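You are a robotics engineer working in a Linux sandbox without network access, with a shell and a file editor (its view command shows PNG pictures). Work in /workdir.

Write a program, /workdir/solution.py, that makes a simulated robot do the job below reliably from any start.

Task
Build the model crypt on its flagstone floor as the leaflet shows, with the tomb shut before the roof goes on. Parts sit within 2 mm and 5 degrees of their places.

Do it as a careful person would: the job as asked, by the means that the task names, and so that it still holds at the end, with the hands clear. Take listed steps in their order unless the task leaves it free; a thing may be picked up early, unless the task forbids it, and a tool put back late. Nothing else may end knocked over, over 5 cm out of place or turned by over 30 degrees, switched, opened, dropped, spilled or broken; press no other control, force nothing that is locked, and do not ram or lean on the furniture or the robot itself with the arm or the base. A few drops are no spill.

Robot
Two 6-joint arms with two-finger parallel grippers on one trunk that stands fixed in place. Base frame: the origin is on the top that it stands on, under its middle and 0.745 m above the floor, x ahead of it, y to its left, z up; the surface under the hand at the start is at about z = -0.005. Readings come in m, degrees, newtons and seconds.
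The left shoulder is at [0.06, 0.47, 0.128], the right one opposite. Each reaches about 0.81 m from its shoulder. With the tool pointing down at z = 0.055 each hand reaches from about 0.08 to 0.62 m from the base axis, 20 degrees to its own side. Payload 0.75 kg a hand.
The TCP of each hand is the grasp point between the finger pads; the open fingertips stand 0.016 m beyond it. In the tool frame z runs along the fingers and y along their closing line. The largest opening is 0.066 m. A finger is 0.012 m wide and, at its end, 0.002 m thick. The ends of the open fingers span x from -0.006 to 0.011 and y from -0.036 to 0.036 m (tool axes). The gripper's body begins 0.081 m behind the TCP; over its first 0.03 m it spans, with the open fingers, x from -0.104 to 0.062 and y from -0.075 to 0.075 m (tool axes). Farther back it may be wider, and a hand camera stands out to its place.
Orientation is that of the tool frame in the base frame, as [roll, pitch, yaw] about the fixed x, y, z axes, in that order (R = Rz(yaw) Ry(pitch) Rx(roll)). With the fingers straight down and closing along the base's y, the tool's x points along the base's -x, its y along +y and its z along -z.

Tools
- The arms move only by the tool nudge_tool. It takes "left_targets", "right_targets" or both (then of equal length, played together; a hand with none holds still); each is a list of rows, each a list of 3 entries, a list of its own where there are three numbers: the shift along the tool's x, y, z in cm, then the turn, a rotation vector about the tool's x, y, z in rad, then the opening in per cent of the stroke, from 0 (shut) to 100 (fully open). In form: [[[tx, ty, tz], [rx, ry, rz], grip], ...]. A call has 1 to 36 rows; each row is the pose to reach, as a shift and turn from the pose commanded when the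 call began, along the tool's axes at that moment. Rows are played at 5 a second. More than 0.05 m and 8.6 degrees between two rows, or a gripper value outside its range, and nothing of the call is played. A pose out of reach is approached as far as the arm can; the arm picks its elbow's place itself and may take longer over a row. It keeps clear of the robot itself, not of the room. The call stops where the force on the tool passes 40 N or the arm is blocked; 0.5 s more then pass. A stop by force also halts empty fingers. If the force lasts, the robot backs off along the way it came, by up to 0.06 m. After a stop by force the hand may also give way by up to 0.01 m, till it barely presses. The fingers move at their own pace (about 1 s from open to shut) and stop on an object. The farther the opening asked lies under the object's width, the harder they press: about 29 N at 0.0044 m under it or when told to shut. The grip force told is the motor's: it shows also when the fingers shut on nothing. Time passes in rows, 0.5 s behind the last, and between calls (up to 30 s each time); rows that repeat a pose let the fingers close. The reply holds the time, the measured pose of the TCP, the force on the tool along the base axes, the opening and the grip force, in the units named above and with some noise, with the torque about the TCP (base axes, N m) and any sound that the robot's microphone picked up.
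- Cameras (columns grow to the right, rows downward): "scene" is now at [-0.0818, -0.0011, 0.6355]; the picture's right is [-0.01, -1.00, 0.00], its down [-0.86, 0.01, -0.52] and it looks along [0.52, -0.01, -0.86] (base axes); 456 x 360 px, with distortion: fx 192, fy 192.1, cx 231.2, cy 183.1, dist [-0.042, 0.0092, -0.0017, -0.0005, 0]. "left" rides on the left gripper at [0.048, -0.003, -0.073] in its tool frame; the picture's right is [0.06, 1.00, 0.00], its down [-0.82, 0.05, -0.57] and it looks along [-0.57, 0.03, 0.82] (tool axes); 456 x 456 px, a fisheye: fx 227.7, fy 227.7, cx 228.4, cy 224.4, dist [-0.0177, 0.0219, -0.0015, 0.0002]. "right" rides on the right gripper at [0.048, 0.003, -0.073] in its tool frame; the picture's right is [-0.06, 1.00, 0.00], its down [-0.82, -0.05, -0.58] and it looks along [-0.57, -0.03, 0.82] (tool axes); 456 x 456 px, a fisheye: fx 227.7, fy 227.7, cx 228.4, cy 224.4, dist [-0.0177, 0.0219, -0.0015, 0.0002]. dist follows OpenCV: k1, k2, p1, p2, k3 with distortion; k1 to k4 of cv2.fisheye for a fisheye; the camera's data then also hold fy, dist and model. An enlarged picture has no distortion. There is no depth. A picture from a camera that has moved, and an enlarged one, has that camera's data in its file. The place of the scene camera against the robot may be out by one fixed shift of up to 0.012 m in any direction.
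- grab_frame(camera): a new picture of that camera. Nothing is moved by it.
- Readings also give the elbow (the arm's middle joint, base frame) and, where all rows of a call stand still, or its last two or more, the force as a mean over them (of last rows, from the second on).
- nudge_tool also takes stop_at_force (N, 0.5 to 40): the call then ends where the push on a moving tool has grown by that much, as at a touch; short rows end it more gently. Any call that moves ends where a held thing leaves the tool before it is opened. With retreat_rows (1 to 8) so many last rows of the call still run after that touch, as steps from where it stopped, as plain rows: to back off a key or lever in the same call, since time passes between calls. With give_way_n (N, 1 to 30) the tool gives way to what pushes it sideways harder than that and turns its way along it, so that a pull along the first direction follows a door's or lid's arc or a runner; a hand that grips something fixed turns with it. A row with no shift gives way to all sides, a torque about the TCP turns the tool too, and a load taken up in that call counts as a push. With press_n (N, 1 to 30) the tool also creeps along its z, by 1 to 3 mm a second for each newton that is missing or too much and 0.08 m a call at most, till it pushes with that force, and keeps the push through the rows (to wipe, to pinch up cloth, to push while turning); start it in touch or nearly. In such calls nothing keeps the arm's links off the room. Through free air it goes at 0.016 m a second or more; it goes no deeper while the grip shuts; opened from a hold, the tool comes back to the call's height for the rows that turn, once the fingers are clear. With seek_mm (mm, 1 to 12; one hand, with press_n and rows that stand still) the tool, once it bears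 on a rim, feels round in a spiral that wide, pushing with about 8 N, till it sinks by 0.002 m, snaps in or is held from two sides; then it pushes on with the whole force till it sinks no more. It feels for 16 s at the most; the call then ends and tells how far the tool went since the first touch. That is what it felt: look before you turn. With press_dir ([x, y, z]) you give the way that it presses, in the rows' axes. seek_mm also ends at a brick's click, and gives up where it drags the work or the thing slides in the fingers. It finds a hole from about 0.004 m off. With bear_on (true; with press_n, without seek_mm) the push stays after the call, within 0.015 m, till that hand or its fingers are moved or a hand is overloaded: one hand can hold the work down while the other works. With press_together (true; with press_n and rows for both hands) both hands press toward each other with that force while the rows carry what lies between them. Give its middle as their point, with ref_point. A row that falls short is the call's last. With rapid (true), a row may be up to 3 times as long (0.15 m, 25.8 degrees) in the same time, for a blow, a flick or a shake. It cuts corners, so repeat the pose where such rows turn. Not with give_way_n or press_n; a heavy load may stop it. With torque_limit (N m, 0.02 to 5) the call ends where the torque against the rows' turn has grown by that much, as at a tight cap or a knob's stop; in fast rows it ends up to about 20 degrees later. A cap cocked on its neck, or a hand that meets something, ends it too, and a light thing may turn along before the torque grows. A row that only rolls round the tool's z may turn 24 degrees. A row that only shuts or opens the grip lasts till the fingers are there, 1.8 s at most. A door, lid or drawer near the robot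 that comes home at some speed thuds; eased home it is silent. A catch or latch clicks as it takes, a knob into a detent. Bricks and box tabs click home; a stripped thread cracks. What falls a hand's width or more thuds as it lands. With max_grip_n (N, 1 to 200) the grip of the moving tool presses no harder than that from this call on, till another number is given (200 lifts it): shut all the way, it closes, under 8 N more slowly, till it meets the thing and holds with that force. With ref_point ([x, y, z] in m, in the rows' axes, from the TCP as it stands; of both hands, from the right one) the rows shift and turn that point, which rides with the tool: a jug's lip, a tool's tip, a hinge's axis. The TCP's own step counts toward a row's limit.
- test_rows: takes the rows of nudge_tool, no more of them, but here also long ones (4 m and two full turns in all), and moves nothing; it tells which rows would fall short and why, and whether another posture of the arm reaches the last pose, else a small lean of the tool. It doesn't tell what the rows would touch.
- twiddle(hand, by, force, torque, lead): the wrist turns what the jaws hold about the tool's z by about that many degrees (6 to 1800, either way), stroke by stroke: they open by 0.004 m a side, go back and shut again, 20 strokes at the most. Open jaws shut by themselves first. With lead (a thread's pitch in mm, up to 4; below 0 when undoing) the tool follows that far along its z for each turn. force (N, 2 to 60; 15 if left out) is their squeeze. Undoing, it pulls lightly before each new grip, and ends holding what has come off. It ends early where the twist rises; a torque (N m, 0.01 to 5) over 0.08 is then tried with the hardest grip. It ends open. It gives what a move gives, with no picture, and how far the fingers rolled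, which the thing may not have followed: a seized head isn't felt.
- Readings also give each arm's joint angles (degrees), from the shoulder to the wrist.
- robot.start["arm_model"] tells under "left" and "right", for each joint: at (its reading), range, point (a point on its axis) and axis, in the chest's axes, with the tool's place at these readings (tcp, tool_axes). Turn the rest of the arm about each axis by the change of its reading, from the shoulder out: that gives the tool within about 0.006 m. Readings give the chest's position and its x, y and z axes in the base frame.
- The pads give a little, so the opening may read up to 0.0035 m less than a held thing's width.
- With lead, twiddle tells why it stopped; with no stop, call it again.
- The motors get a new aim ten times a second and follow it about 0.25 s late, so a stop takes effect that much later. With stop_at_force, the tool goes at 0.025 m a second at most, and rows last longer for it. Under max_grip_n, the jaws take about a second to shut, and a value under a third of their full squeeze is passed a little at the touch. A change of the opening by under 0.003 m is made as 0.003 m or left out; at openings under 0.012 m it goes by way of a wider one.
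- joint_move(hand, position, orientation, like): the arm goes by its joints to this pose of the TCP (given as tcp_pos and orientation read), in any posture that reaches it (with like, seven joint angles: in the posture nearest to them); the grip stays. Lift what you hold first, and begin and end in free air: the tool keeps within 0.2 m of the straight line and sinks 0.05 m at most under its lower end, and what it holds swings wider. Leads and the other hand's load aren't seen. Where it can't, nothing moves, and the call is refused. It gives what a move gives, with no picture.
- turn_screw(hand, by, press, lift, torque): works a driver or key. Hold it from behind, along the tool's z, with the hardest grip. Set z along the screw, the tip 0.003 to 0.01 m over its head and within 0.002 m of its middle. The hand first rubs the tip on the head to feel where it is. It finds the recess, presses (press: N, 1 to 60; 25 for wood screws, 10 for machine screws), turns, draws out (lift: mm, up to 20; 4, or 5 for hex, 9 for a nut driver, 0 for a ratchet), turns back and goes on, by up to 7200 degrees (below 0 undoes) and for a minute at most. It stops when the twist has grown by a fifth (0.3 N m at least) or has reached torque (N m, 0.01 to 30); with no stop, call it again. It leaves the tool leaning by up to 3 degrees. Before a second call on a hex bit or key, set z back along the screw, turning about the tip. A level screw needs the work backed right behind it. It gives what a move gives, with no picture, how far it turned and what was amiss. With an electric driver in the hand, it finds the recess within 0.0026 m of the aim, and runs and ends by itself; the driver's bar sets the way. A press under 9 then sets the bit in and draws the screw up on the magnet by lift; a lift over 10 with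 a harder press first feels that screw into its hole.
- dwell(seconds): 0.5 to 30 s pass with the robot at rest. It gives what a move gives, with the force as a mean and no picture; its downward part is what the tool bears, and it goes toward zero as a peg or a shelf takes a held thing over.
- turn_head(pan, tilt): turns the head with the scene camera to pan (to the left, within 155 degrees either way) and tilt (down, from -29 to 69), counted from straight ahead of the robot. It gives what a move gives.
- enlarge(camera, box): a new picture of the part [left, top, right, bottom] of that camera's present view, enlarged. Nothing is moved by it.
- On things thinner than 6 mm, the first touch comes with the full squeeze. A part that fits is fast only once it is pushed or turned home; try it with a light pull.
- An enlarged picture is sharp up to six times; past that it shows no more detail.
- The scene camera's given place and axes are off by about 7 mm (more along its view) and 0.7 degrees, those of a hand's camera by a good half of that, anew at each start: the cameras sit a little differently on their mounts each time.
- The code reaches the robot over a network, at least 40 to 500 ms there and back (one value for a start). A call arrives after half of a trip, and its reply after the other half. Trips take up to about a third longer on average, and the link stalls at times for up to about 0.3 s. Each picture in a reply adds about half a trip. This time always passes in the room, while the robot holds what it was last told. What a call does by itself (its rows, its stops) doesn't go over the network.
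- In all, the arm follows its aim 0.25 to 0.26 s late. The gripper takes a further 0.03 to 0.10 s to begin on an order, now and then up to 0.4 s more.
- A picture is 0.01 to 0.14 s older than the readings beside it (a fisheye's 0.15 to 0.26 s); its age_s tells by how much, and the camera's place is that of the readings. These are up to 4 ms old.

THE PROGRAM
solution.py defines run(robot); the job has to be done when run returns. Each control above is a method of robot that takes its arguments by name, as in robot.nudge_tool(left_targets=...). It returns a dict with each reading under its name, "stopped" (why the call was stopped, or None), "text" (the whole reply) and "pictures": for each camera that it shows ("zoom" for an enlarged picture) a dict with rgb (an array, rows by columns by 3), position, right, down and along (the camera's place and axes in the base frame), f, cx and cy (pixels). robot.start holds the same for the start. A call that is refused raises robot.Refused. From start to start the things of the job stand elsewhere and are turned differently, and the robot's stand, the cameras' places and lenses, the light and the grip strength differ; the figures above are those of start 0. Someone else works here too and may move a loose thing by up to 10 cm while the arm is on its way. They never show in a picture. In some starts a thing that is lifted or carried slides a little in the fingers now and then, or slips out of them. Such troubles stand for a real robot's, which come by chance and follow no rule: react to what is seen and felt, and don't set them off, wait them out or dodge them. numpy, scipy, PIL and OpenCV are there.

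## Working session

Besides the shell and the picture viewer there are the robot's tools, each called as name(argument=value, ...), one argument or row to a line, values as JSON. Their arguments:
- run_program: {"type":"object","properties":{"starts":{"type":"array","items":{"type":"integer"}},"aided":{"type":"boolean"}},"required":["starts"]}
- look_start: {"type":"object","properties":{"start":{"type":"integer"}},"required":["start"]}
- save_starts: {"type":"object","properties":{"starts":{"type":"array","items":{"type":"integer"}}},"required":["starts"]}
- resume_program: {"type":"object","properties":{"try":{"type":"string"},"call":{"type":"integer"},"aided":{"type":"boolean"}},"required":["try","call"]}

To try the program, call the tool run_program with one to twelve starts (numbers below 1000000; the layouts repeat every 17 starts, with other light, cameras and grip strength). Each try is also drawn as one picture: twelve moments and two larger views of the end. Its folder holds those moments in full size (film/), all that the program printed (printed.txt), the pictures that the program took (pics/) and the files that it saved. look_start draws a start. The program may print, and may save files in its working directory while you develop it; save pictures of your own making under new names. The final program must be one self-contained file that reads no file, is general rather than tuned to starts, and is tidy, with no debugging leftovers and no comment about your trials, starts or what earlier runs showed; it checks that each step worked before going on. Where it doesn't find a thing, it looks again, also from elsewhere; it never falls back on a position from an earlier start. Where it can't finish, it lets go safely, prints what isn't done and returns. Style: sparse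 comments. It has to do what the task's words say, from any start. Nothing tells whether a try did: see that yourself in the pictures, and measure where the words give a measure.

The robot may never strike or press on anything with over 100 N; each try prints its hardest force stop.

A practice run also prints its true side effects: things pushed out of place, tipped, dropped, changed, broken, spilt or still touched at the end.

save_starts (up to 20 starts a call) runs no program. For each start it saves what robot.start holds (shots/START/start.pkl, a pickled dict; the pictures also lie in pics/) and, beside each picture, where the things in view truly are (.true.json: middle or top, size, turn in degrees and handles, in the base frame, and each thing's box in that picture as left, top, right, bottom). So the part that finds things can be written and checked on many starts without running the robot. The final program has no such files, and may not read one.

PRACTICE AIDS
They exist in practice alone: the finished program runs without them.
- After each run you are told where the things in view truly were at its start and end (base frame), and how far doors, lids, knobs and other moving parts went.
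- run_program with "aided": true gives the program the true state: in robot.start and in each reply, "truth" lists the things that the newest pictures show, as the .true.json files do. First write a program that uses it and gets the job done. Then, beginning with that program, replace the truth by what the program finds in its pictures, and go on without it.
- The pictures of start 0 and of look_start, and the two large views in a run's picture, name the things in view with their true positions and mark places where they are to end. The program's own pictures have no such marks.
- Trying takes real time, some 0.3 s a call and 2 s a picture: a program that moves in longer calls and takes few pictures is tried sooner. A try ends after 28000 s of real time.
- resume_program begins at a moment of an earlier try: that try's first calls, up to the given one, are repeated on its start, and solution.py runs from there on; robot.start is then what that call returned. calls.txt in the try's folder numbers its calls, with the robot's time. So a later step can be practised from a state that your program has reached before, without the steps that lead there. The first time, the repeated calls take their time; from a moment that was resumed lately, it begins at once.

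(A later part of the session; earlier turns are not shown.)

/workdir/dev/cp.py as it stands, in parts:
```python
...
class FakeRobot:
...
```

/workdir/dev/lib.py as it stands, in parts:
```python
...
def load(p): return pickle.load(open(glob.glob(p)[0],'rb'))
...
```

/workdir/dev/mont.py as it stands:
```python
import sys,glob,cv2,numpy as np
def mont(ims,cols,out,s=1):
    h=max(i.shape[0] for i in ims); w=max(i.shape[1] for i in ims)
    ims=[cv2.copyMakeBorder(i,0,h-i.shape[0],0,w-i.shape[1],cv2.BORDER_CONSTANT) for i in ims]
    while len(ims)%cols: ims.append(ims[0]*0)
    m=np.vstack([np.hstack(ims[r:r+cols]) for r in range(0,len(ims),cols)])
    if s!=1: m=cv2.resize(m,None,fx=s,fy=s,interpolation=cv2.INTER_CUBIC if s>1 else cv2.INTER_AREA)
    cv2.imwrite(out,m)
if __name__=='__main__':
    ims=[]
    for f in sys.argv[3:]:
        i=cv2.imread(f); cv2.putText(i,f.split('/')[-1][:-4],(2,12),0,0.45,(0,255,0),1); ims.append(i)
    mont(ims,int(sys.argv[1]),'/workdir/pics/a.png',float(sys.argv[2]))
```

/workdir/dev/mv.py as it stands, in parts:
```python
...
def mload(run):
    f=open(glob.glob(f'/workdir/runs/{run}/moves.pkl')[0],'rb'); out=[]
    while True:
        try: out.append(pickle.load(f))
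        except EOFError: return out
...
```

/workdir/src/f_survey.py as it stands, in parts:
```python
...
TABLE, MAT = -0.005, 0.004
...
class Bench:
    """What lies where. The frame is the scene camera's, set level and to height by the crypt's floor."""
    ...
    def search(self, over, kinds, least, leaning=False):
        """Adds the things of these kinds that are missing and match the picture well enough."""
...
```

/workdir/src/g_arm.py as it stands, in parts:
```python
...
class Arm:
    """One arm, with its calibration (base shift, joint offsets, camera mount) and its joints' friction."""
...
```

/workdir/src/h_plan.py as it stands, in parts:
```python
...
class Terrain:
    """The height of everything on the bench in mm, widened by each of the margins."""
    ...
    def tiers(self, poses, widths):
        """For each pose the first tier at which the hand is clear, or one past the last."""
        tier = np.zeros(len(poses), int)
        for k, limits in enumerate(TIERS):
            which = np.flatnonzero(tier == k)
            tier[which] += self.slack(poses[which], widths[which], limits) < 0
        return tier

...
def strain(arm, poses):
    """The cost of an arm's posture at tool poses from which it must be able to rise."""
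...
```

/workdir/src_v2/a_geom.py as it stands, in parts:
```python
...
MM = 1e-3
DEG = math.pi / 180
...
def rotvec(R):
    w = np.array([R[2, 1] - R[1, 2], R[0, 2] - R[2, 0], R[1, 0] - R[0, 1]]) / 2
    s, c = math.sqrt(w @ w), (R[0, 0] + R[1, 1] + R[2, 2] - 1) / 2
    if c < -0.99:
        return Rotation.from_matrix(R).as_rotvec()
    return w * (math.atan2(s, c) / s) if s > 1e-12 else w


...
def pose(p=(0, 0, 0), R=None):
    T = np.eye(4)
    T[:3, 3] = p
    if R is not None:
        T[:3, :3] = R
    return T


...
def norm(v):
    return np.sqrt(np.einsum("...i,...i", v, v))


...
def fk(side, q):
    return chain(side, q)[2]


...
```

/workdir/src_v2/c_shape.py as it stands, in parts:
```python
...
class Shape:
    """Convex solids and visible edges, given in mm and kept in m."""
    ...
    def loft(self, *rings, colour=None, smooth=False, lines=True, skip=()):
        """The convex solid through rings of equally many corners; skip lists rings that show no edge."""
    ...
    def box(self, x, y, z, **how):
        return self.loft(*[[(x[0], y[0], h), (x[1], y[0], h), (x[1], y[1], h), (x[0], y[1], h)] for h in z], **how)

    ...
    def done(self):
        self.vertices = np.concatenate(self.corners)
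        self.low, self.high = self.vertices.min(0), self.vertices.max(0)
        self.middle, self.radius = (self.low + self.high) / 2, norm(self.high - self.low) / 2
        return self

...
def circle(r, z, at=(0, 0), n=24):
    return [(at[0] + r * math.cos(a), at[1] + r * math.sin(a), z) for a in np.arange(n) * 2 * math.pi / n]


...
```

```bash
cd /workdir && cat src/f_survey.py
```

```text
# ---------------------------------------------------------------- finding things

TABLE, MAT = -0.005, 0.004


def between(x, low, high, soft=0.05):
    return np.clip(np.minimum(x - low, high - x) / (2 * soft) + 0.5, 0, 1)


def in_bounds(p):
    mast = (p[..., 0] < 0.055) & (np.abs(p[..., 1]) < 0.055)
    return ~mast & (np.hypot(p[..., 0] - 0.06, np.abs(p[..., 1]) - 0.47) > 0.1) & (p[..., 0] < 0.68)


def direction(along):
    return np.round(np.arctan2(along[..., 1], along[..., 0]) * 8 / math.pi).astype(int) % 8


class Overview:
    """A picture of the bench, with how well each pixel matches each colour."""

    def __init__(self, view, like=None, screens=()):
        """like is an overview that gives the white balance; screens are shapes and poses that hide the bench."""
        self.view, self.screens, self.levels = view, screens, {}
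        if like:
            grid = view.on_level(np.mgrid[0.1:0.9:0.02, 0.1:0.7:0.02].reshape(2, -1).T * view.size, 0)
            here, there = (sample(v.soft, v.project(grid)) + 1 for v in (view, like.view))
            self.white = like.white * np.median(here / there, 0)
        else:
            grid = np.mgrid[0.08:0.48:0.005, -0.33:0.33:0.005, 0:1].reshape(3, -1).T
            probe = sample(view.soft, view.project(grid)) + 1
            probe = probe[np.argsort(probe[:, 0] / probe[:, 2])]
            mat, wood = (np.median(part, 0) for part in np.array_split(probe, 4)[::3])
            self.white = np.sqrt(mat * wood)
        light = np.log(view.soft / self.white + 0.1)
        warm, green = light[..., 0] - light[..., 2], light[..., 1] - (light[..., 0] + light[..., 2]) / 2
        plain, lit, dim = between(green, -0.12, 0.2), between(light[..., 1], -0.3, 9, 0.1), between(light[..., 1], -9, 0.3, 0.1)
        self.known = np.zeros(warm.shape, np.uint8)
        self.paper = between(warm, -0.15, 0.22) * plain * between(light[..., 1], 0.3, 9)
        self.colours = np.stack([
            between(warm, -0.15, 0.22) * plain * lit, between(warm, 0.19, 0.9) * plain * lit,
            between(light[..., 1], -9, -0.35, 0.1) * between(warm, -0.36, 0.8), between(warm, 0.8, 9),
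            between(warm, -9, -0.65), between(warm, 0.45, 9), between(warm, -0.7, -0.2) * plain,
            np.full_like(warm, 0.8), between(warm, -0.2, 0.85) * plain * dim, between(warm, 0.22, 1.1) * plain * dim], -1)

    def level(self, scale):
        """Edge strength in eight directions and the colour maps, at 1 / scale of the size."""
        if scale not in self.levels:
            def small(image):
                return cv2.resize(image, None, fx=1 / scale, fy=1 / scale, interpolation=cv2.INTER_AREA)

            image = small(self.view.soft)
            gx, gy = (cv2.Scharr(image, -1, i, 1 - i, scale=1 / 32) for i in (1, 0))
            xx, yy, xy = (gx * gx).sum(2), (gy * gy).sum(2), (gx * gy).sum(2)
            power, angle = np.hypot(xx - yy, 2 * xy), np.arctan2(2 * xy, xx - yy) / 2
            maps = [power / (power + 150) * np.sin(angle - k * math.pi / 8) ** 10 for k in range(8)]
            maps = [m * (small((self.known >> k & 1).astype(np.float32)) < 0.2) for k, m in enumerate(maps)]
            maps = [0.35 * m + 0.65 * cv2.dilate(m, np.ones((3, 3))) for m in maps]
            self.levels[scale] = np.array(maps + [small(self.colours[..., k]) for k in range(len(COLOURS))])
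        return self.levels[scale]

    def hues(self, shape, T, cover=()):
        """How well the picture has the colours of the shape at T."""
        eye = self.view.T[:3, 3]
        spots = shape.spots_seen(apply(inv(T), eye))
        spots = spots[~covered(eye, apply(T, spots[:, :3]), cover)]
        u, v = np.clip(self.view.project(apply(T, spots[:, :3])).round(), 0, self.view.size - 1).astype(int).T
        colour = shaded(spots[:, 6], spots[:, 3:6] @ T[:3, :3].T)
        weight = (1.5 + spots[:, 3:6] @ T[2, :3]) / np.sqrt(np.bincount(colour, minlength=1))[colour]
        return weight @ self.colours[v, u, colour] / (weight.sum() + 1e-9)

    def explain(self, thing, cover):
        """Notes the thing's edges, so that they don't count for another."""
        eye = self.view.T[:3, 3]
        marks = thing.shape.seen(apply(inv(thing.T), eye), MM)
        marks = marks[~covered(eye, apply(thing.T, marks[:, :3]), cover)]
        a, b = (self.view.project(apply(thing.T, marks[:, :3] + k * MM * marks[:, 3:6])) for k in (0, 1))
        keep = self.view.holds(a, 3)
        (u, v), way = a[keep].round().astype(int).T, direction(b - a)[keep]
        for du, dv in itertools.product(range(-2, 3), repeat=2):
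            self.known[v + dv, u + du] |= sum(1 << (way + k) % 8 for k in (-1, 0, 1)).astype(np.uint8)
        self.levels = {}

    def merit(self, thing, fit, cover):
        """The share of the thing's edges that shows and that nothing else explains, times its match in colour."""
        e = fit.edges
        weight = e.weight * np.where(e.marks[:, 15] == FINE, 0.2, 1)
        shown = weight * ~covered(self.view.T[:3, 3], apply(thing.T, e.marks[:, :3]), cover)
        u, v = e.uv.round().astype(int).T
        fresh = 1 - (self.known[v, u] >> (direction(e.normal) + 4) % 8 & 1)
        share = fit.share * shown.sum() / weight.sum()
        return shown @ (fit.hits * fresh) / (shown.sum() + 10) * self.hues(thing.shape, thing.T, cover) * min(1, 0.4 + share)

    def guesses(self, shape, turns, free, count):
        """The poses, with one of the given orientations, at which the shape matches the free pixels best."""
        view, eye, pad = self.view, self.view.T[:3, 3], 40
        scale = 2 ** (round(2 * math.log2(max(shape.radius * view.f / eye[2] / 21, 1.4))) / 2)
        maps = self.level(scale)
        free = cv2.resize(free, maps.shape[:0:-1], interpolation=cv2.INTER_AREA)
        main = maps[8 + shaded(np.bincount(shape.spots[:, 6].astype(int)).argmax(), UP)].max(0) * free
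        near = cv2.erode(free, np.ones((3, 3))) * cv2.dilate(main, np.ones((3, 3)))
        busy = np.array([cv2.blur(m * near, (25, 25)) for m in maps[:8]])
        busy = np.min([busy[k] + busy[k - 1] + busy[k - 2] + busy[k - 3] for k in range(8)], 0)
        worth = (cv2.blur(main, (11, 11)) > 0.2) * (cv2.blur(main, (25, 25)) > 0.2) * busy
        pixels = np.argwhere((worth > 0.08) & (np.indices(worth.shape).sum(0) % 2 == 0))
        cells = pixels // 20 @ (1000, 1)
        maps = np.pad(maps * free + 0.4 * (1 - free), ((0, 0), (pad, pad), (pad, pad)))
        strides = np.array(maps.strides) // maps.itemsize
        sketches, found = {}, []
        groups = sorted((pixels[cells == cell] for cell in np.unique(cells)), key=lambda vu: -worth[tuple(vu.T)].max())
        for vu in groups[:25000 // len(turns)]:
            centres = view.on_level((vu[:, ::-1] + 0.5) * scale - 0.5, MAT + 0.012)
            centre = centres.mean(0)
            key = tuple(np.round(4 * unit(eye - centre)))
            if key not in sketches:
                sketches[key] = np.array([shape.sketch(eye - centre, R) for R in turns])
            sketch = sketches[key]
            J = (view.project(centre + MM * np.eye(3)) - view.project(centre)) / (MM * scale)
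            along, colour = sketch[..., 3:6] @ J, sketch[..., 6].astype(int)
            index = np.where(colour < 0, direction(along), 8 + colour) * strides[0]
            index += np.clip(np.round(sketch[..., :3] @ J), -pad, pad).astype(int) @ strides[:0:-1]
            weights = np.stack([norm(along), colour >= 0], 1).astype(np.float32)
            values = maps.take(index[..., None] + (vu + pad) @ strides[1:])
            score = (weights / weights.sum(2, keepdims=True) @ values).prod(1)
            found += [(score[k].max(), centres[score[k].argmax()], turns[k]) for k in np.argsort(-score.max(1))[:12]]
        best = []
        for score, p, R in sorted(found, key=lambda f: -f[0]):
            close = [Q for q, Q in best if math.dist(p, q) < 0.4 * shape.radius]
            if score > 0.2 and len(best) < count and len(close) < 3 and all(np.sum(Q * R) < 2.75 for Q in close):
                best.append((p, R))
        return [pose(p - R @ shape.middle, R) for p, R in best]

    def outline(self, mask, shape, T, value=0):
        for corners in shape.corners:
            cv2.fillConvexPoly(mask, cv2.convexHull(self.view.project(apply(T, corners)).round().astype(int)), value)


def orientations(kind, leaning):
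    """The ways in which a thing rests on a level top, or all ways."""
    rests = list(kind.rests)
    if leaning:
        rests += [rx(tilt * DEG) @ rz(roll * DEG) for tilt in range(15, 180, 15)
                 for roll in range(0, 360 // kind.fold, 30)]
    return [rz(yaw * DEG) @ R for R in rests
            for yaw in np.arange(0, 360 / (kind.fold if abs(R[2, 2]) > 0.99 else 1), 15 if leaning else 7.5 if kind.hollows else 10)]


class Bench:
    """What lies where. The frame is the scene camera's, set level and to height by the crypt's floor."""

    def __init__(self):
        self.things, self.mat, self.mat_half = [], np.eye(4), np.ones(2)
        self.lost_at, self.mistakes = np.zeros(3), []

    @property
    def floor(self):
        return self.things[0]

    @property
    def built(self):
        return [t for t in self.things if t.goal or t is self.floor]

    def crypt(self):
        """The floor and what is built on it, as one shape."""
        shape = Shape()
        for thing in self.built:
            shape.add(thing.shape, inv(self.floor.T) @ thing.T)
        return shape.done()

    def cover(self, *subjects):
        return [(t.shape, t.T, -1.5 * MM if t.kind.hollows else 0) for t in self.things if t not in subjects]

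    def forget(self, thing):
        self.things.remove(thing)
        self.lost_at = thing.middle

    def of(self, kind):
        return [t for t in self.things if t.kind is kind]

    def ground(self, pts):
        on_mat = np.all(np.abs(apply(inv(self.mat), pts)[:, :2]) < self.mat_half, 1)
        z = np.where(on_mat, MAT, TABLE)
        for t in self.things:
            if t.kind.hollows:
                p, corners = apply(inv(t.T), pts)[:, :2], t.shape.corners[0]
                top = np.full(len(p), corners[:, 2].max())
                for hollow in np.array(t.kind.hollows) * MM:
                    top[np.all(np.abs(p - hollow[:2]) < hollow[2:4], 1)] = hollow[4]
                z = np.where(np.all(np.abs(p) < corners.max(0)[:2] - MM, 1), t.T[2, 3] + top, z)
        return z

    def grounded(self, shape, T, eye):
        """T slid along the line of sight until the shape rests on what is below it."""
        ray = eye - apply(T, shape.middle)
        ray /= ray[2]
        pts = apply(T, shape.vertices)
        lifts = TABLE - pts[:, 2].min() + np.arange(0, 30) * MM
        pts = (pts + lifts[:, None, None] * ray).reshape(-1, 3)
        clear = (pts[:, 2] - self.ground(pts)).reshape(len(lifts), -1).min(1) > -0.5 * MM
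        return shifted(T, ray * lifts[np.argmax(clear)])

    def try_on(self, over, kind, T):
        """The thing as it fits the picture near T, and its twin."""
        eye, found = over.view.T[:3, 3], []
        tilt = 4 if kind.holds else 0.2
        size = max(2.5, kind.shape.radius / MM / 20)
        for twin in kind.twins(T):
            fit = Fit(kind.shape, self.grounded(kind.shape, T @ twin, eye), spread((size, size, 1), (tilt, tilt, 4)),
                      [(over.view, self.cover())])
            T = self.grounded(kind.shape, fit.T, eye)
            thing = Thing(kind, T)
            mistaken = sum(t.kind is kind and norm(t.middle - thing.middle) < 0.012 for t in self.mistakes)
            if fit.score < 0.2 + 0.15 * mistaken or not in_bounds(thing.middle):
                break
            found.append((thing, fit))
        return found

    def find_mat(self, over):
        mask = cv2.morphologyEx((over.colours[..., COLOURS.index("mat")] > 0.5).astype(np.uint8),
                                cv2.MORPH_CLOSE, np.ones((5, 5)))
        mask = cv2.morphologyEx(mask, cv2.MORPH_OPEN, np.ones((15, 15)))
        _, labels, stats, _ = cv2.connectedComponentsWithStats(mask)
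        areas = stats[1:, cv2.CC_STAT_AREA]
        uv = np.argwhere(np.isin(labels, 1 + np.flatnonzero(areas > 0.15 * areas.max())))[::3, ::-1]
        centre, size, angle = cv2.minAreaRect(over.view.on_level(uv, MAT)[:, :2].astype(np.float32))
        quarters = round(angle / 90)
        self.mat = pose((*centre, MAT), rz((angle - 90 * quarters) * DEG))
        self.mat_half = np.roll(size, quarters) / 2

    def find_leaflet(self, over):
        """It stands behind the mat."""
        x, y = np.mgrid[0.03:0.045:0.003, -0.6:0.6:0.002]
        uv = over.view.project(apply(self.mat, np.stack([x + self.mat_half[0], y, 0 * x + TABLE - MAT], -1)))
        paper = (sample(over.paper, uv) * over.view.holds(uv)).max(0)
        middle = y[0, np.convolve(paper, np.hanning(212) ** 0.1, "same").argmax()]
        self.things.append(Thing(LEAFLET, self.mat @ pose((self.mat_half[0] + 0.025, middle, TABLE - MAT))))

    def free_pixels(self, over):
        uv = np.indices(over.view.size[::-1] // 4)[::-1].transpose(1, 2, 0) * 4 + 1.5
        free = cv2.resize(in_bounds(over.view.on_level(uv, MAT)).astype(np.float32), tuple(over.view.size))
        for t in self.things:
            if not t.kind.hollows or t.kind is ROOF and not t.goal:
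                over.outline(free, t.shape, t.T)
        for shape, T in over.screens:
            over.outline(free, shape, T)
        return free

    def missing(self, kind):
        return kind.count - len(self.of(kind))

    def search(self, over, kinds, least, leaning=False):
        """Adds the things of these kinds that are missing and match the picture well enough."""
        def guesses(kind):
            if kind is WALL_RACK:
                return [pose(w.T[:3, 3], rz(yaw_of(w.T))) @ pose((0, y * MM, 0))
                        for w in self.of(WALL) for _, y in RACK_SLOTS]
            return over.guesses(kind.shape, orientations(kind, leaning), free, 6 + 5 * self.missing(kind))

        free = self.free_pixels(over)
        found = [pair for kind in filter(self.missing, kinds) for T in guesses(kind) for pair in self.try_on(over, kind, T)]
        new = None
        while found:
            for thing, fit in found:
                if new is None or norm(thing.middle - new.middle) < 1.6 * (thing.shape.radius + new.shape.radius):
                    thing.score = over.merit(thing, fit, self.cover())
            new, _ = found.pop(int(np.argmax([thing.score for thing, _ in found])))
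            if new.score < least:
                break
            if self.missing(new.kind):
                over.explain(new, self.cover())
                self.things.append(new)

    def name_walls(self, view):
        """Tells new walls apart by where their faces differ from stone."""
        names = [goal.name for goal in GOALS if goal.name in OPENINGS]
        walls, costs = [], []
        z, x = np.mgrid[13:44, -26:27]
        for wall in self.of(WALL):
            if wall.name in names:
                names.remove(wall.name)
                continue
            y = np.full(x.shape, 5 * np.sign(apply(inv(wall.T), view.T[:3, 3])[1]))
            face = np.log(sample(view.soft, view.project(apply(wall.T, np.stack([x, y, z], -1) * MM))) + 5)
            odd = norm(face - np.median(face[np.abs(x) > 20], 0)) > 0.55
            walls.append(wall)
            costs.append({name: np.mean(odd != ((np.abs(x) < hole[0]) & (z > hole[1]) if hole else False))
                          for name, hole in OPENINGS.items()})
        for i, j in zip(*linear_sum_assignment(np.reshape([c[n] for c in costs for n in names], (len(walls), len(names))))):
            walls[i].name, walls[i].shape = names[j], WALL_SHAPES[names[j]]

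    def look_for_missing(self, over):
        self.account(over)
        self.search(over, [WALL, ROOF, PILLAR_RACK], 0.42)
        self.search(over, [WALL_RACK], 0.45)
        for wall in self.of(WALL):
            if wall.name == WALL.name:
                wall.T = self.grounded(wall.shape, wall.T, over.view.T[:3, 3])
        for least, leaning in ((0.5, False), (0.42, False), (0.44, True), (0.38, False)):
            self.search(over, PARTS, least, leaning)
        self.name_walls(over.view)

    def find_floor(self, over, shape):
        view, fits, free = over.view, [], np.ones(over.known.shape, np.float32)
        for T in over.guesses(FLOOR.shape, orientations(FLOOR, False), free if self.things else self.free_pixels(over), 4):
            L = np.c_[spread(5, (0.6, 0.6, 3)), np.r_[0.012 * unit(view.T[:3, 3] - T[:3, 3]), 0, 0, 0]]
            fits += [Fit(shape, T @ pose(R=rz(turn * DEG)), L, [(view, ())]) for turn in (-3, 3, 177, 183)]
        if not fits or max(f.score for f in fits) < 0.3:
            raise Trouble("the floor is not in sight")
        return Fit(shape, max(fits, key=lambda f: f.score).T, spread(20, 2), [(view, ())], False)

    def move_floor(self, T):
        change = T @ inv(self.floor.T)
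        for thing in self.built:
            thing.T = change @ thing.T

    def set_up(self, over):
        """Finds the floor, mat and leaflet, and returns the correction of the camera's pose."""
        view, T = over.view, self.find_floor(over, FLOOR.shape).T
        level = pose(view.on_level(view.project(T[:3, 3]), MAT + 0.016), rz(yaw_of(T)))
        view.T = level @ inv(T) @ view.T
        self.things.append(Thing(FLOOR, level))
        self.find_mat(over)
        self.find_leaflet(over)
        return level @ inv(T)

    def recheck(self, over):
        """Finds the floor afresh, and forgets the loose things that are gone from where they were."""
        view = over.view
        fit = Fit(self.crypt(), self.floor.T, spread((3, 3, 1), (0.3, 0.3, 2)), [(view, self.cover(*self.built))])
        note('recheck floor', fit.score, delta(self.floor.T, fit.T) / U)  #dev
        if fit.score < 0.55:
            with contextlib.suppress(Trouble):
                fit = max(fit, self.find_floor(over, self.crypt()), key=lambda f: f.score)
        self.move_floor(pose(view.on_level(view.project(fit.T[:3, 3]), MAT + 0.016), rz(yaw_of(fit.T))))
        for thing in [t for t in self.things if t not in self.built and t.kind is not LEAFLET and t.middle[2] < 0.13]:
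            fit = Fit(thing.shape, thing.T, spread(2, 2), [(view, self.cover(thing))])
            if thing in self.mistakes or fit.share > 0.35 and over.merit(Thing(thing.kind, fit.T), fit, self.cover(thing)) < 0.3:
                note('gone', thing.name, fit.score, fit.share)  #dev
                self.forget(thing)

    def account(self, over):
        """Notes the edges of all known things."""
        for thing in self.things:
            if thing.kind is not LEAFLET:
                fit = Fit(thing.shape, thing.T, spread(1.5, 1), [(over.view, self.cover(thing))])
                over.explain(Thing(thing.kind, fit.T), self.cover(thing))
```

```bash
cd /workdir && cat dev/ed.py dev/kv.py dev/cp.py dev/sm.sh dev/st.py dev/lg.sh dev/mv.py; head -30 dev/lib.py; cat dev/exp8.py
```

```text
import glob
def _p(p): return glob.glob('/workdir/src/'+p+'*.py')[0] if '/' not in p and '.' not in p else p
def sub(p,a,b):
    p=_p(p); s=open(p).read(); assert a in s,(p,a); open(p,'w').write(s.replace(a,b))
def span(p,a,z,b):
    p=_p(p); s=open(p).read(); i=s.index(a); j=s.index(z,i) if z else len(s); open(p,'w').write(s[:i]+b+s[j:])
from lib import *
KINDS={k.name:k for k in PARTS+(FLOOR,LEAFLET,PILLAR_RACK,WALL_RACK)}
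def shape_of(n): return WALL_SHAPES[n] if n in WALL_SHAPES else KINDS[n].shape
def kload(run,k):
    d=pickle.load(open(glob.glob(f'/workdir/runs/{run}/k{k:03d}.pkl')[0],'rb')); d['v']=mkview(d['view']); return d
def kdraw(d,s=2,lines=True):
    v=d['v']; items=[(shape_of(n),d['T'] if sub and d['T'] is not None else T) for n,T,sub,pl in d['things'] if n!='leaflet']
    cover=[(sh,T,-0.5*MM) for sh,T in items]
    if d['tool'] is not None: cover.append((finger_shape(d['width']),d['tool'],-.2*MM)); items.append(cover[-1][:2])
    return draw(v,items if lines else [],s,cover)
def subject(d): return [t for t in d['things'] if t[2]][0]
def kcover(d):
    return [(shape_of(n),T,-1.5*MM if n in KINDS and KINDS[n].hollows else 0) for n,T,sub,pl in d['things'] if not sub]+[(finger_shape(d['width']),d['tool'],.7*MM)]
def kcrop(d,size=480,T=None,shape=None):
    v=d['v']; sh=shape or shape_of(subject(d)[0]); T=d['T'] if T is None else T
    uv=v.project(apply(T,sh.vertices)); s=size/(np.ptp(uv,axis=0).max()+40)
    im=draw(v,[(sh,T)],s,[(a,b,-.3*MM) for a,b,c in kcover(d)],crop=size)
    return np.pad(im,((0,size-im.shape[0]),(0,size-im.shape[1]),(0,0)))
if __name__=='__main__':
    run=sys.argv[1]; s=float(sys.argv[2]); cols=int(sys.argv[3])
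    show([kdraw(kload(run,abs(int(k))),s,int(k)>0) for k in sys.argv[4:]],cols)
from mv import *
class FakeRobot:
    class Refused(Exception): pass
    start=load('/workdir/shots/0/start.pkl')
def restore(run,t):
    f=max([p for p in glob.glob(f'/workdir/runs/{run}/cp*.pkl') if float(p[-11:-4])<=t+.6])
    b=Builder.__new__(Builder); b.robot=FakeRobot(); b.bench=Bench(); b.head=Head.__new__(Head); b.arms=[Arm(b.robot,s) for s in SHOULDER]; b.overview=None; b.inspected=True
    return resumed(b,b.robot,f)
#!/bin/bash
# sm.sh runprefix : summary of anything unusual
for d in /workdir/runs/$1*; do echo "== $(basename $d)"; grep 'LEG.*None\|INSERTED.* [2-9]$\|INSERTED.* 1[0-9]$\|Looking\|INSPECT \[.[a-z]\|survey\|hunt\|tight\|gone\|out of\|slipped\|Error\|Not done\|is built' $d/printed.txt | cut -c1-150; done
import sys,re,glob
# final pressed height per part and number of attempts
for d in sorted(sum([glob.glob(f'/workdir/runs/{p}*') for p in sys.argv[1:]],[])):
    L=open(d+'/printed.txt').read().split('\n'); out=[]
    for i,l in enumerate(L):
        m=re.search(r'INSERTED (.*) (\d+)$',l)
        if m:
            z=re.search(r'\[(.*)\]',L[i-1])[1].split()[2]
            out.append(m[1].split()[-1][:2]+' '+z+('(%s)'%m[2] if m[2]!='1' else ''))
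    print(d[-12:],' '.join(out))
#!/bin/bash
# lg.sh run from to
awk -v a=$2 -v b=$3 '$1+0>=a && $1+0<=b' /workdir/runs/$1/printed.txt | grep -v neighbour | cut -c1-${4:-120}
from lib import *
def mload(run):
    f=open(glob.glob(f'/workdir/runs/{run}/moves.pkl')[0],'rb'); out=[]
    while True:
        try: out.append(pickle.load(f))
        except EOFError: return out
if __name__=='__main__':
    np.set_printoptions(precision=0)
    for m in mload(sys.argv[1]):
        if float(sys.argv[2])<=m['clock']<=float(sys.argv[3]):
            print('%.1f'%m['clock'],m['side'][0],m['by'][1],len(m['aims']),m['aims'][-1]/DEG,'dq',(m['q']-m['aims'][-1])/DEG,'at',fk(m['side'],m['q'])[:3,3]/MM,'F',np.array(m['force']))
import os; os.environ["OMP_NUM_THREADS"]=os.environ["OPENBLAS_NUM_THREADS"]="1"
import glob,pickle,sys,time
for _f in sorted(glob.glob('/workdir/src/*.py')): exec(compile(open(_f).read(),_f,'exec'))
np.set_printoptions(linewidth=200,suppress=True,precision=2)
from mont import mont
def load(p): return pickle.load(open(glob.glob(p)[0],'rb'))
def save(rgb,name='a',s=1):
    if s!=1: rgb=cv2.resize(rgb,None,fx=s,fy=s,interpolation=cv2.INTER_CUBIC if s>1 else cv2.INTER_AREA)
    cv2.imwrite(f'/workdir/pics/{name}.png',rgb[...,::-1] if rgb.ndim==3 else rgb)
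def draw(view,items,s=2,cover=(),img=None,crop=None,gain=1):
    im=cv2.resize(np.clip(view.rgb*float(gain),0,255).astype(np.uint8),None,fx=s,fy=s,interpolation=cv2.INTER_CUBIC) if img is None else img
    allp=[]
    for k,(sh,T) in enumerate(items):
        eye=view.T[:3,3]
        m=sh.seen(apply(inv(T),eye),2.5*norm(T[:3,3]-eye)/view.f); pts=apply(T,m[:,:3])
        for o,P,g in cover: pts=pts[~o.hides(apply(inv(P),eye),apply(inv(P),pts),g)]
        uv=(view.project(pts)+.5)*s-.5; allp.append(uv)
        for u,v in uv.round().astype(int):
            if 0<=u<im.shape[1] and 0<=v<im.shape[0]: im[v:v+2,u:u+2]=[(255,0,0),(0,255,0),(255,0,255),(255,255,0)][k%4]
    if crop:
        p=np.concatenate(allp); c=((p.min(0)+p.max(0))/2-crop/2).astype(int); c=np.clip(c,0,np.maximum(np.array(im.shape[1::-1])-crop,0))
        im=im[c[1]:c[1]+crop,c[0]:c[0]+crop]
    return np.ascontiguousarray(im)
def show(ims,cols,name='a',s=1): mont([np.ascontiguousarray(i[...,::-1]) for i in ims],cols,f'/workdir/pics/{name}.png',s)
def rd(r,h): return pose(r[h+'_tcp_pos'],Rotation.from_euler('xyz',r[h+'_orientation'],degrees=True).as_matrix())
def bundle(build,par,free,obs,iters=(3,2,1.5,1,1,.8),prior=1.5):
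    """obs: list of [T,L,sights]; estimates par[free]."""
    import copy
    p0=dict(par)
    for blur in iters:
def _run(robot):
    b=Builder(robot); b=resumed(b,robot); a=b.arms[0]; a.read(robot.start); a.aim=None
    a.anchor()
    def rows(qs): 
        return [[(S[:3,3]*100).tolist(),rotvec(S[:3,:3]).tolist(),100] for S in [inv(fk('left',a.aim))@fk('left',q) for q in qs]]
    q=np.array([-94,-4,155,45,59,30])*DEG
    path=list(np.linspace(a.aim,q,5)[1:])
    r=robot.test_rows(left_targets=rows(path)); print({k:v for k,v in r.items() if k!='pictures'})
    r=robot.nudge_tool(left_targets=rows(path+path[-1:])); print(r['text'],r['stopped'])
    r=robot.nudge_tool(left_targets=[[[0,0,-1],[0,0,0],100]]*2); print(r['text'][:400],r['stopped'])
    a.read(r); a.aim=None; a.rise(.1)
    out=[]; rng=np.random.default_rng(0); t0=time.time()
    a.travel([np.array([-60,-15,120,0,75,0])*DEG])
    while len(out)<500 and time.time()-t0<900:
        q=np.array([rng.uniform(-110,-10),rng.uniform(-45,25),rng.uniform(115,172),rng.uniform(-80,80),rng.uniform(15,110),rng.uniform(-150,150)])*DEG
        T=fk('left',q)
        if not(0<T[2,3]<.15) or T[2,2]>-.4 or norm(T[:2,3]-SHOULDER['left'][:2])<.12: continue
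        try: r=robot.test_rows(left_targets=rows(np.linspace(a.aim,q,7)[1:]))['text']
        except robot.Refused as e: r='REFUSED '+str(e)
        out.append((q,r))
    pickle.dump(out,open('o.pkl','wb')); print(len(out),time.time()-t0)
```

```bash
cd /workdir && grep -n "TRUNK" src/*.py; bash dev/sm.sh 020_start114 | head -20; grep -n "LEG" runs/020_start114/printed.txt | head -20; cat runs/022_start114/printed.txt | cut -c1-900 | head -20; cat dev/p1.py; cat dev/d1.py
```

```text
src/d_parts2.py:61:TRUNK, HAND_BODY = trunk_shape(), hand_shape()
src/h_plan.py:50:        solids += [corners + EZ * TABLE for corners in TRUNK.corners]
== 020_start114
16 survey k1 {} []
Looking again: row 1 steps farther than a row can; nothing moved
456 survey k35 {} []
Looking again: row 3 steps farther than a row can; nothing moved
Looking again: row 1 steps farther than a row can; nothing moved
Looking again: row 1 steps farther than a row can; nothing moved
Looking again: row 1 steps farther than a row can; nothing moved
Looking again: row 1 steps farther than a row can; nothing moved
Looking again: row 1 steps farther than a row can; nothing moved
Looking again: row 1 steps farther than a row can; nothing moved
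Looking again: row 1 steps farther than a row can; nothing moved
Looking again: row 1 steps farther than a row can; nothing moved
Looking again: row 1 steps farther than a row can; nothing moved
Looking again: row 1 steps farther than a row can; nothing moved
Looking again: row 1 steps farther than a row can; nothing moved
Looking again: row 1 steps farther than a row can; nothing moved
Looking again: row 1 steps farther than a row can; nothing moved
Looking again: row 1 steps farther than a row can; nothing moved
Looking again: row 1 steps farther than a row can; nothing moved
14:131 LEG left tomb to [-40.0 0.0 -4.0] 0.23 [0.0 0.0]
28:165 LEG left well to [40.0 0.0 -4.0] 0.07 [20.1 20.2]
43:200 LEG left lid to [-40.0 0.0 9.0] 0.86 [10.1 9.8]
59:232 LEG left pillar to [-80.0 -40.0 0.0] 0.07 [10.4 9.9]
77:269 LEG left pillar to [-80.0 40.0 0.0] 0.14 [20.1 20.1]
99:307 LEG left pillar to [0.0 -40.0 0.0] 1.18 [29.4 60.2]
101:314 LEG left pillar to [80.0 -40.0 0.0] 0.05 [10.0 10.2]
115:348 LEG left pillar to [0.0 -40.0 0.0] 0.06 [9.5 10.5]
129:378 LEG left pillar to [0.0 40.0 0.0] 2.17 [40.0 50.4]
145:475 LEG left pillar to [0.0 40.0 0.0] 2.22 [40.3 50.1]
{'stopped': None, 'text': "left hand would fall short: row 2, 3, 4 (row 2: the arm would meet the robot's body; short by 0.009 m and 0.0 degrees; no clear posture reaches the last pose from here; it does with the tool turned by [10.0, 4.0, 10.0] degrees about the base axes)", 'left hand would fall short': "row 2, 3, 4 (row 2: the arm would meet the robot's body; short by 0.009 m and 0.0 degrees; no clear posture reaches the last pose from here; it does with the tool turned by [10.0, 4.0, 10.0] degrees about the base axes)"}
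clock: 393.9
left_tcp_pos: [0.1701, 0.326, 0.0462]
left_orientation: [179.0, -41.4, 22.5]
left_ft_force: [-1.7, -0.6, 2.4]
left_torque: [0.05, 0.01, 0.02]
left_gripper_width: 0.066
left_gripper_force: 0.0
left_joint angles: [94.0, -9.5, 0.0, 151.9, -41.4, 65.0, -36.5]
left_elbow: [0.059, 0.4609, 0.4341]
left hand out of reach, approached as far as the arm can: row 2 (row 2: the arm would meet the robot's body; short by 0.009 m and 0.0 degrees)
right_tcp_pos: [0.3738, -0.4757, 0.2207]
right_orientation: [-178.5, -1.3, -90.1]
right_ft_force: [3.8, 0.1, 0.6]
right_torque: [0.01, -0.05, -0.06]
right_gripper_width: 0.066
right_gripper_force: 0.0
right_joint angles: [-0.2, -9.5, 0.0, 102.1, -1.3, 86.0, -90.1]
right_elbow: [0.069, -0.47, 0.4339]
left joints allow a turn about the tool's z of: [30.0, -10.0]
from lib import *
from multiprocessing import Pool
import lib
lib.note=lambda *a: print('   ',*a)
cv2.setNumThreads(1)
det=load('det.pkl')
class R: start=load('/workdir/shots/0/start.pkl')
def one(n):
    t0=time.time(); arms=[Arm(R,s) for s in SHOULDER]; b=Bench(); _,b.mat,b.mat_half,th=det[n]
    K={k.name:k for k in (FLOOR,LEAFLET,PILLAR_RACK,WALL_RACK)+PARTS}
    for name,T in th:
        t=Thing(K.get(name,WALL),T,None); t.name=name; b.things.append(t)
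    out=[]; lv=[]
    for step in STEPS:
        for _ in range(20):
            goals=[g for g in step if g not in [t.goal for t in b.things]]
            if not goals: break
            try: leg=next_leg(b,arms,goals)
            except Trouble as e: out.append('FAIL '+goals[0].name); break
            a=leg.arm; A,B=leg.start@leg.G,leg.end@leg.G; ter=Terrain(b,[leg.thing])
            tiers=ter.tiers(np.array([A,B]),np.array([leg.width]*2))
            a.q=route(a,shifted(A,EZ*.05),ter)[-1]; a.q=a.joints(A); a.held,a.hold,a.width=leg.thing,inv(leg.G),leg.width
            p=route(a,shifted(B,EZ*.02),ter); a.q=p[-1]; a.held=None
            out.append('%s%s%s%.1f%s'%(a.side[0].upper(),leg.thing.name[:2],':' if leg.goal else '>>',leg.cost,'' if leg.cost<1.5 else '(%.0f/%.0f t%d%d)'%(math.acos(min(1,-A[2,2]))/DEG,math.acos(min(1,-B[2,2]))/DEG,*tiers)))
            leg.thing.T,leg.thing.goal=leg.end,leg.goal
    print(n,int(n)%17,'%.0fs'%(time.time()-t0),len(out),' '.join(o for o in out if '(' in o or 'FAIL' in o or sys.argv[1:]),flush=True)
Pool(2).map(one,sys.argv[1:] or [n for n in det if int(n)>100 or n=='30'],1)
from lib import *
from multiprocessing import Pool
cv2.setNumThreads(1)
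def one(d):
    t0=time.time(); b=Bench(); o=Overview(View(d['pic'])); b.set_up(o); t1=time.time()
    b.look_for_missing(o); t2=t3=time.time(); rest=[]; KINDS=(FLOOR,LEAFLET,PILLAR_RACK,WALL_RACK)+PARTS
    t=d['truth'][0]; C=b.things[0].T@inv(pose(t['centre'],rz(t['yaw']*DEG))@pose([0,.005,.008]))
    e=np.array([min((x.middle-apply(C,t['centre']) for x in b.things),key=norm)/MM for t in d['truth'][1:]])
    print(d['name'],len(b.things),'t %.0f %.0f %.0f %.0f'%(t1-t0,t2-t1,t3-t2,time.time()-t3),' '.join('%s%.0f'%(k.name[:3],100*min([x.score for x in b.of(k)]+[9]) if len(b.of(k))==k.count else -1) for k in KINDS[1:]),'|',[(x.name[:4],round(float(x.score),2)) for x in rest],np.abs(e).max(0).round(1),''.join(w.name[0] if w.T[2,2]>0 else w.name[0].upper() for w in sorted(b.of(WALL),key=lambda w:w.T[0,3]+np.sign(w.T[1,3]))),[(delta(np.eye(4),inv(b.mat)@x.T)/U)[[0,1,5]].round() for x in b.of(LEAFLET)],flush=True)
    low=[]; allth=list(b.things); b.things.remove(b.of(LEAFLET)[0])
    for x in b.things:
        if x.score<(.42 if x.kind is WALL else .5):
            im=draw(o.view,[(x.shape,x.T)],2,crop=300); cv2.putText(im,'%s %.2f'%(d['name'],x.score),(3,20),0,.6,(255,255,0),2); low.append(im)
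    return draw(o.view,[(x.shape,x.T) for x in b.things],1)[-1100:-200],(o.view.T,b.mat,b.mat_half,[(x.name,x.T) for x in allth]),low
D=[d for d in load('ov.pkl') if not sys.argv[1:] or d['name'] in sys.argv[1:]]
R=Pool(2).map(one,D,1)
if len(R)>10: pickle.dump({d['name']:r[1] for d,r in zip(D,R)},open('det.pkl','wb')); show(sum([r[2] for r in R],[])[:24],6)
else: show([r[0] for r in R],1)
```

```bash
cd /workdir/dev && cat > t5.py <<'E'
from mv import *
n=0
for run in sorted(glob.glob('/workdir/runs/01[89]*')+glob.glob('/workdir/runs/020*')):
    for m in mload(run.split('/')[-1]):
        A=inv(fk(m['side'],m['aim0'])); r=np.array([rotvec((A@fk(m['side'],a))[:3,:3]) for a in m['aims']])
        if len(r)>1 and norm(np.diff(r,axis=0)).max()>1: print(run[-12:],m['clock'],m['by'],len(r),(m['q']-m['aims'][-1])/DEG)
out=load('/workdir/runs/022_start114/o.pkl')
import re,collections
print(collections.Counter(re.sub(r'[-\d.]+','#',r)[:110] for q,r in out).most_common(12))
E
timeout 300 python3 t5.py
```

```text
018_start102 58.6 ['follow', 'travel', 'move'] 36 [ 0.4   1.71  0.23 -0.25  0.19  0.54]
018_start102 94.8 ['follow', 'travel', 'move'] 36 [0.24 1.57 0.09 0.02 0.21 0.05]
018_start102 119.2 ['follow', 'travel', 'move'] 36 [ 0.26  0.39  0.29 -0.48  0.22  0.52]
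018_start102 167.1 ['follow', 'travel', 'move'] 36 [-0.3   1.51  0.27  0.19 -0.13  0.48]
018_start102 182.8 ['follow', 'travel', 'move'] 36 [-0.03  0.57  1.1   0.15  0.09 -0.81]
018_start102 208.2 ['follow', 'travel', 'move'] 35 [-0.12  0.22  0.16 -0.3   0.2   0.66]
018_start103 56.6 ['follow', 'travel', 'move'] 36 [ 0.32  1.66  0.35 -0.19  0.08  0.4 ]
018_start103 92.7 ['follow', 'travel', 'move'] 36 [ 0.31  1.38  0.34 -0.33  0.17  0.97]
019_start104 74.1 ['follow', 'travel', 'move'] 36 [ 0.03  1.46  0.32 -0.03  0.06  0.13]
019_start104 114.9 ['follow', 'travel', 'move'] 36 [ 0.43  1.81  0.12 -0.29  0.11  0.67]
019_start104 179.9 ['follow', 'travel', 'move'] 36 [-0.17  0.47  1.04  0.32  0.18  0.45]
019_start104 513.6 ['follow', 'travel', 'move'] 36 [ 0.24  0.77  0.83  0.05  0.11 -0.59]
019_start105 66.1 ['follow', 'travel', 'move'] 36 [ 0.27  1.67  0.31 -0.2   0.1   0.53]
019_start105 103.1 ['follow', 'travel', 'move'] 36 [ 0.31  1.71  0.22 -0.2   0.08  0.58]
019_start105 170.2 ['follow', 'travel', 'move'] 36 [-0.45  1.66 -0.27 -0.25  0.05 -0.48]
020_start112 68.0 ['follow', 'travel', 'move'] 36 [ 0.32  0.45  0.04 -0.32  0.33  0.43]
020_start112 107.8 ['follow', 'travel', 'move'] 36 [ 0.5   1.56  0.19 -0.47  0.18  0.93]
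020_start112 808.8 ['follow', 'travel', 'move'] 36 [ 0.44  1.45  0.02 -0.62  0.18 -0.1 ]
020_start112 1081.2 ['follow', 'travel', 'move'] 36 [ 0.35  0.39  0.22 -0.32  0.02  0.53]
020_start112 1126.0 ['follow', 'travel', 'move'] 36 [ 0.3   1.31  0.61 -0.15 -0.15  0.59]
020_start112 1341.6 ['follow', 'travel', 'park'] 36 [ 0.07  1.4  -0.13 -0.04 -0.04  0.15]
020_start114 81.7 ['follow', 'travel', 'move'] 36 [ 0.34  1.89  0.46 -0.43  0.12  0.65]
020_start114 123.5 ['follow', 'travel', 'move'] 36 [ 0.25  1.29  0.04 -0.07  0.2   0.19]
020_start115 71.5 ['follow', 'travel', 'move'] 36 [ 0.39  0.31  0.16 -0.28  0.18  0.24]
020_start115 113.7 ['follow', 'travel', 'move'] 36 [ 0.35  1.63  0.19 -0.46  0.16  0.49]
020_start115 350.3 ['follow', 'travel', 'move'] 36 [ 0.35  0.38  1.06  0.29 -0.1  -0.2 ]
020_start116 66.0 ['follow', 'travel', 'move'] 36 [ 0.24  1.66  0.27 -0.13  0.14  0.36]
020_start116 102.2 ['follow', 'travel', 'move'] 36 [ 0.38  1.55  0.16 -0.19  0.04  0.64]
020_start116 215.5 ['follow', 'travel', 'move'] 36 [-0.27  0.51  1.13 -0.44  0.06  0.43]
020_start116 348.5 ['follow', 'travel', 'move'] 36 [ 0.27  0.34  1.53 -0.36 -0.16 -0.36]
[('every row is in reach', 391), ("left hand would fall short: row # (row #: the arm would meet the robot's body; short by # m and # degrees; no ", 64), ("left hand would fall short: row #, # (row #: the arm would meet the robot's body; short by # m and # degrees; ", 22), ('left hand would fall short: row # (row #: joint # at its end (# is at the shoulder); short by # m and # degree', 11), ("left hand would fall short: row #, #, # (row #: the arm would meet the robot's body; short by # m and # degree", 7), ('left hand would fall short: row #, # (row #: joint # at its end (# is at the shoulder); short by # m and # deg', 5)]
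```

```bash
cd /workdir/dev && cat > t5.py <<'E'
from cp import *
import lib
out=load('/workdir/runs/022_start114/o.pkl')
b=Bench(); b.mat=pose((0.3,0,MAT)); b.mat_half=np.array([.01,.01])
Q=np.array([q for q,r in out]); P=np.array([fk('left',q) for q in Q]); hit=np.array(['body' in r for q,r in out]); ok=np.array(['every' in r for q,r in out])
def trunk(r1,h1,r2,h2):
    s = Shape().loft(circle(60, 0), circle(60, 25)).loft(circle(42, 0), circle(42, 600))
    for y in (-470, 470):
        s.box((-150, 167), (y - 110, y + 110), (0, 3)).box((-150, 135), (y - 90, y + 90), (0, 25))
        s.loft(circle(r1, 0, (60, y)), circle(r1, h1, (60, y))).loft(circle(r2, 0, (60, y)), circle(r2, h2, (60, y)))
    return s.done()
a=Arm(FakeRobot(),'left'); st=strain(a,P)
for par in [(82,85,65,170),(92,100,75,180),(100,100,80,170),(100,110,85,200),(110,120,90,220)]:
    lib.TRUNK=trunk(*par); t=Terrain(b).tiers(P,np.full(len(P),.02))
    print(par,'hits by tier',np.bincount(t[hit&np.isfinite(st)],minlength=4),'ok by tier',np.bincount(t[ok&np.isfinite(st)],minlength=4))
lib.TRUNK=trunk(100,100,80,170); t=Terrain(b).tiers(P,np.full(len(P),.02))
import re
for i in np.flatnonzero(hit&(t<3)&np.isfinite(st)): print((Q[i]/DEG).round(),(P[i,:3,3]/MM).round(),t[i],st[i].round(1),re.search('short by [\d.]+',out[i][1])[0])
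E
timeout 300 python3 t5.py
```

```text
(82, 85, 65, 170) hits by tier [ 9  4  5 34] ok by tier [308  15   9  43]
(92, 100, 75, 180) hits by tier [ 2  3  4 43] ok by tier [297  13   7  58]
(100, 100, 80, 170) hits by tier [ 0  1  2 49] ok by tier [292  14   9  60]
(100, 110, 85, 200) hits by tier [ 0  1  1 50] ok by tier [272  21  12  70]
(110, 120, 90, 220) hits by tier [ 0  0  1 51] ok by tier [252  20  16  87]
[ -94.    6.  146.  -56.   72. -102.] [-109.  317.   53.] 2 0.3 short by 0.008
[-33. -14. 152.  28.  53.  14.] [235. 446.  26.] 2 0.5 short by 0.009
[-45. -14. 140.  -2.  82. -73.] [151. 370.  81.] 1 0.1 short by 0.008/workdir/dev/t5.py:18: SyntaxWarning: invalid escape sequence '\d'
  for i in np.flatnonzero(hit&(t<3)&np.isfinite(st)): print((Q[i]/DEG).round(),(P[i,:3,3]/MM).round(),t[i],st[i].round(1),re.search('short by [\d.]+',out[i][1])[0])
```

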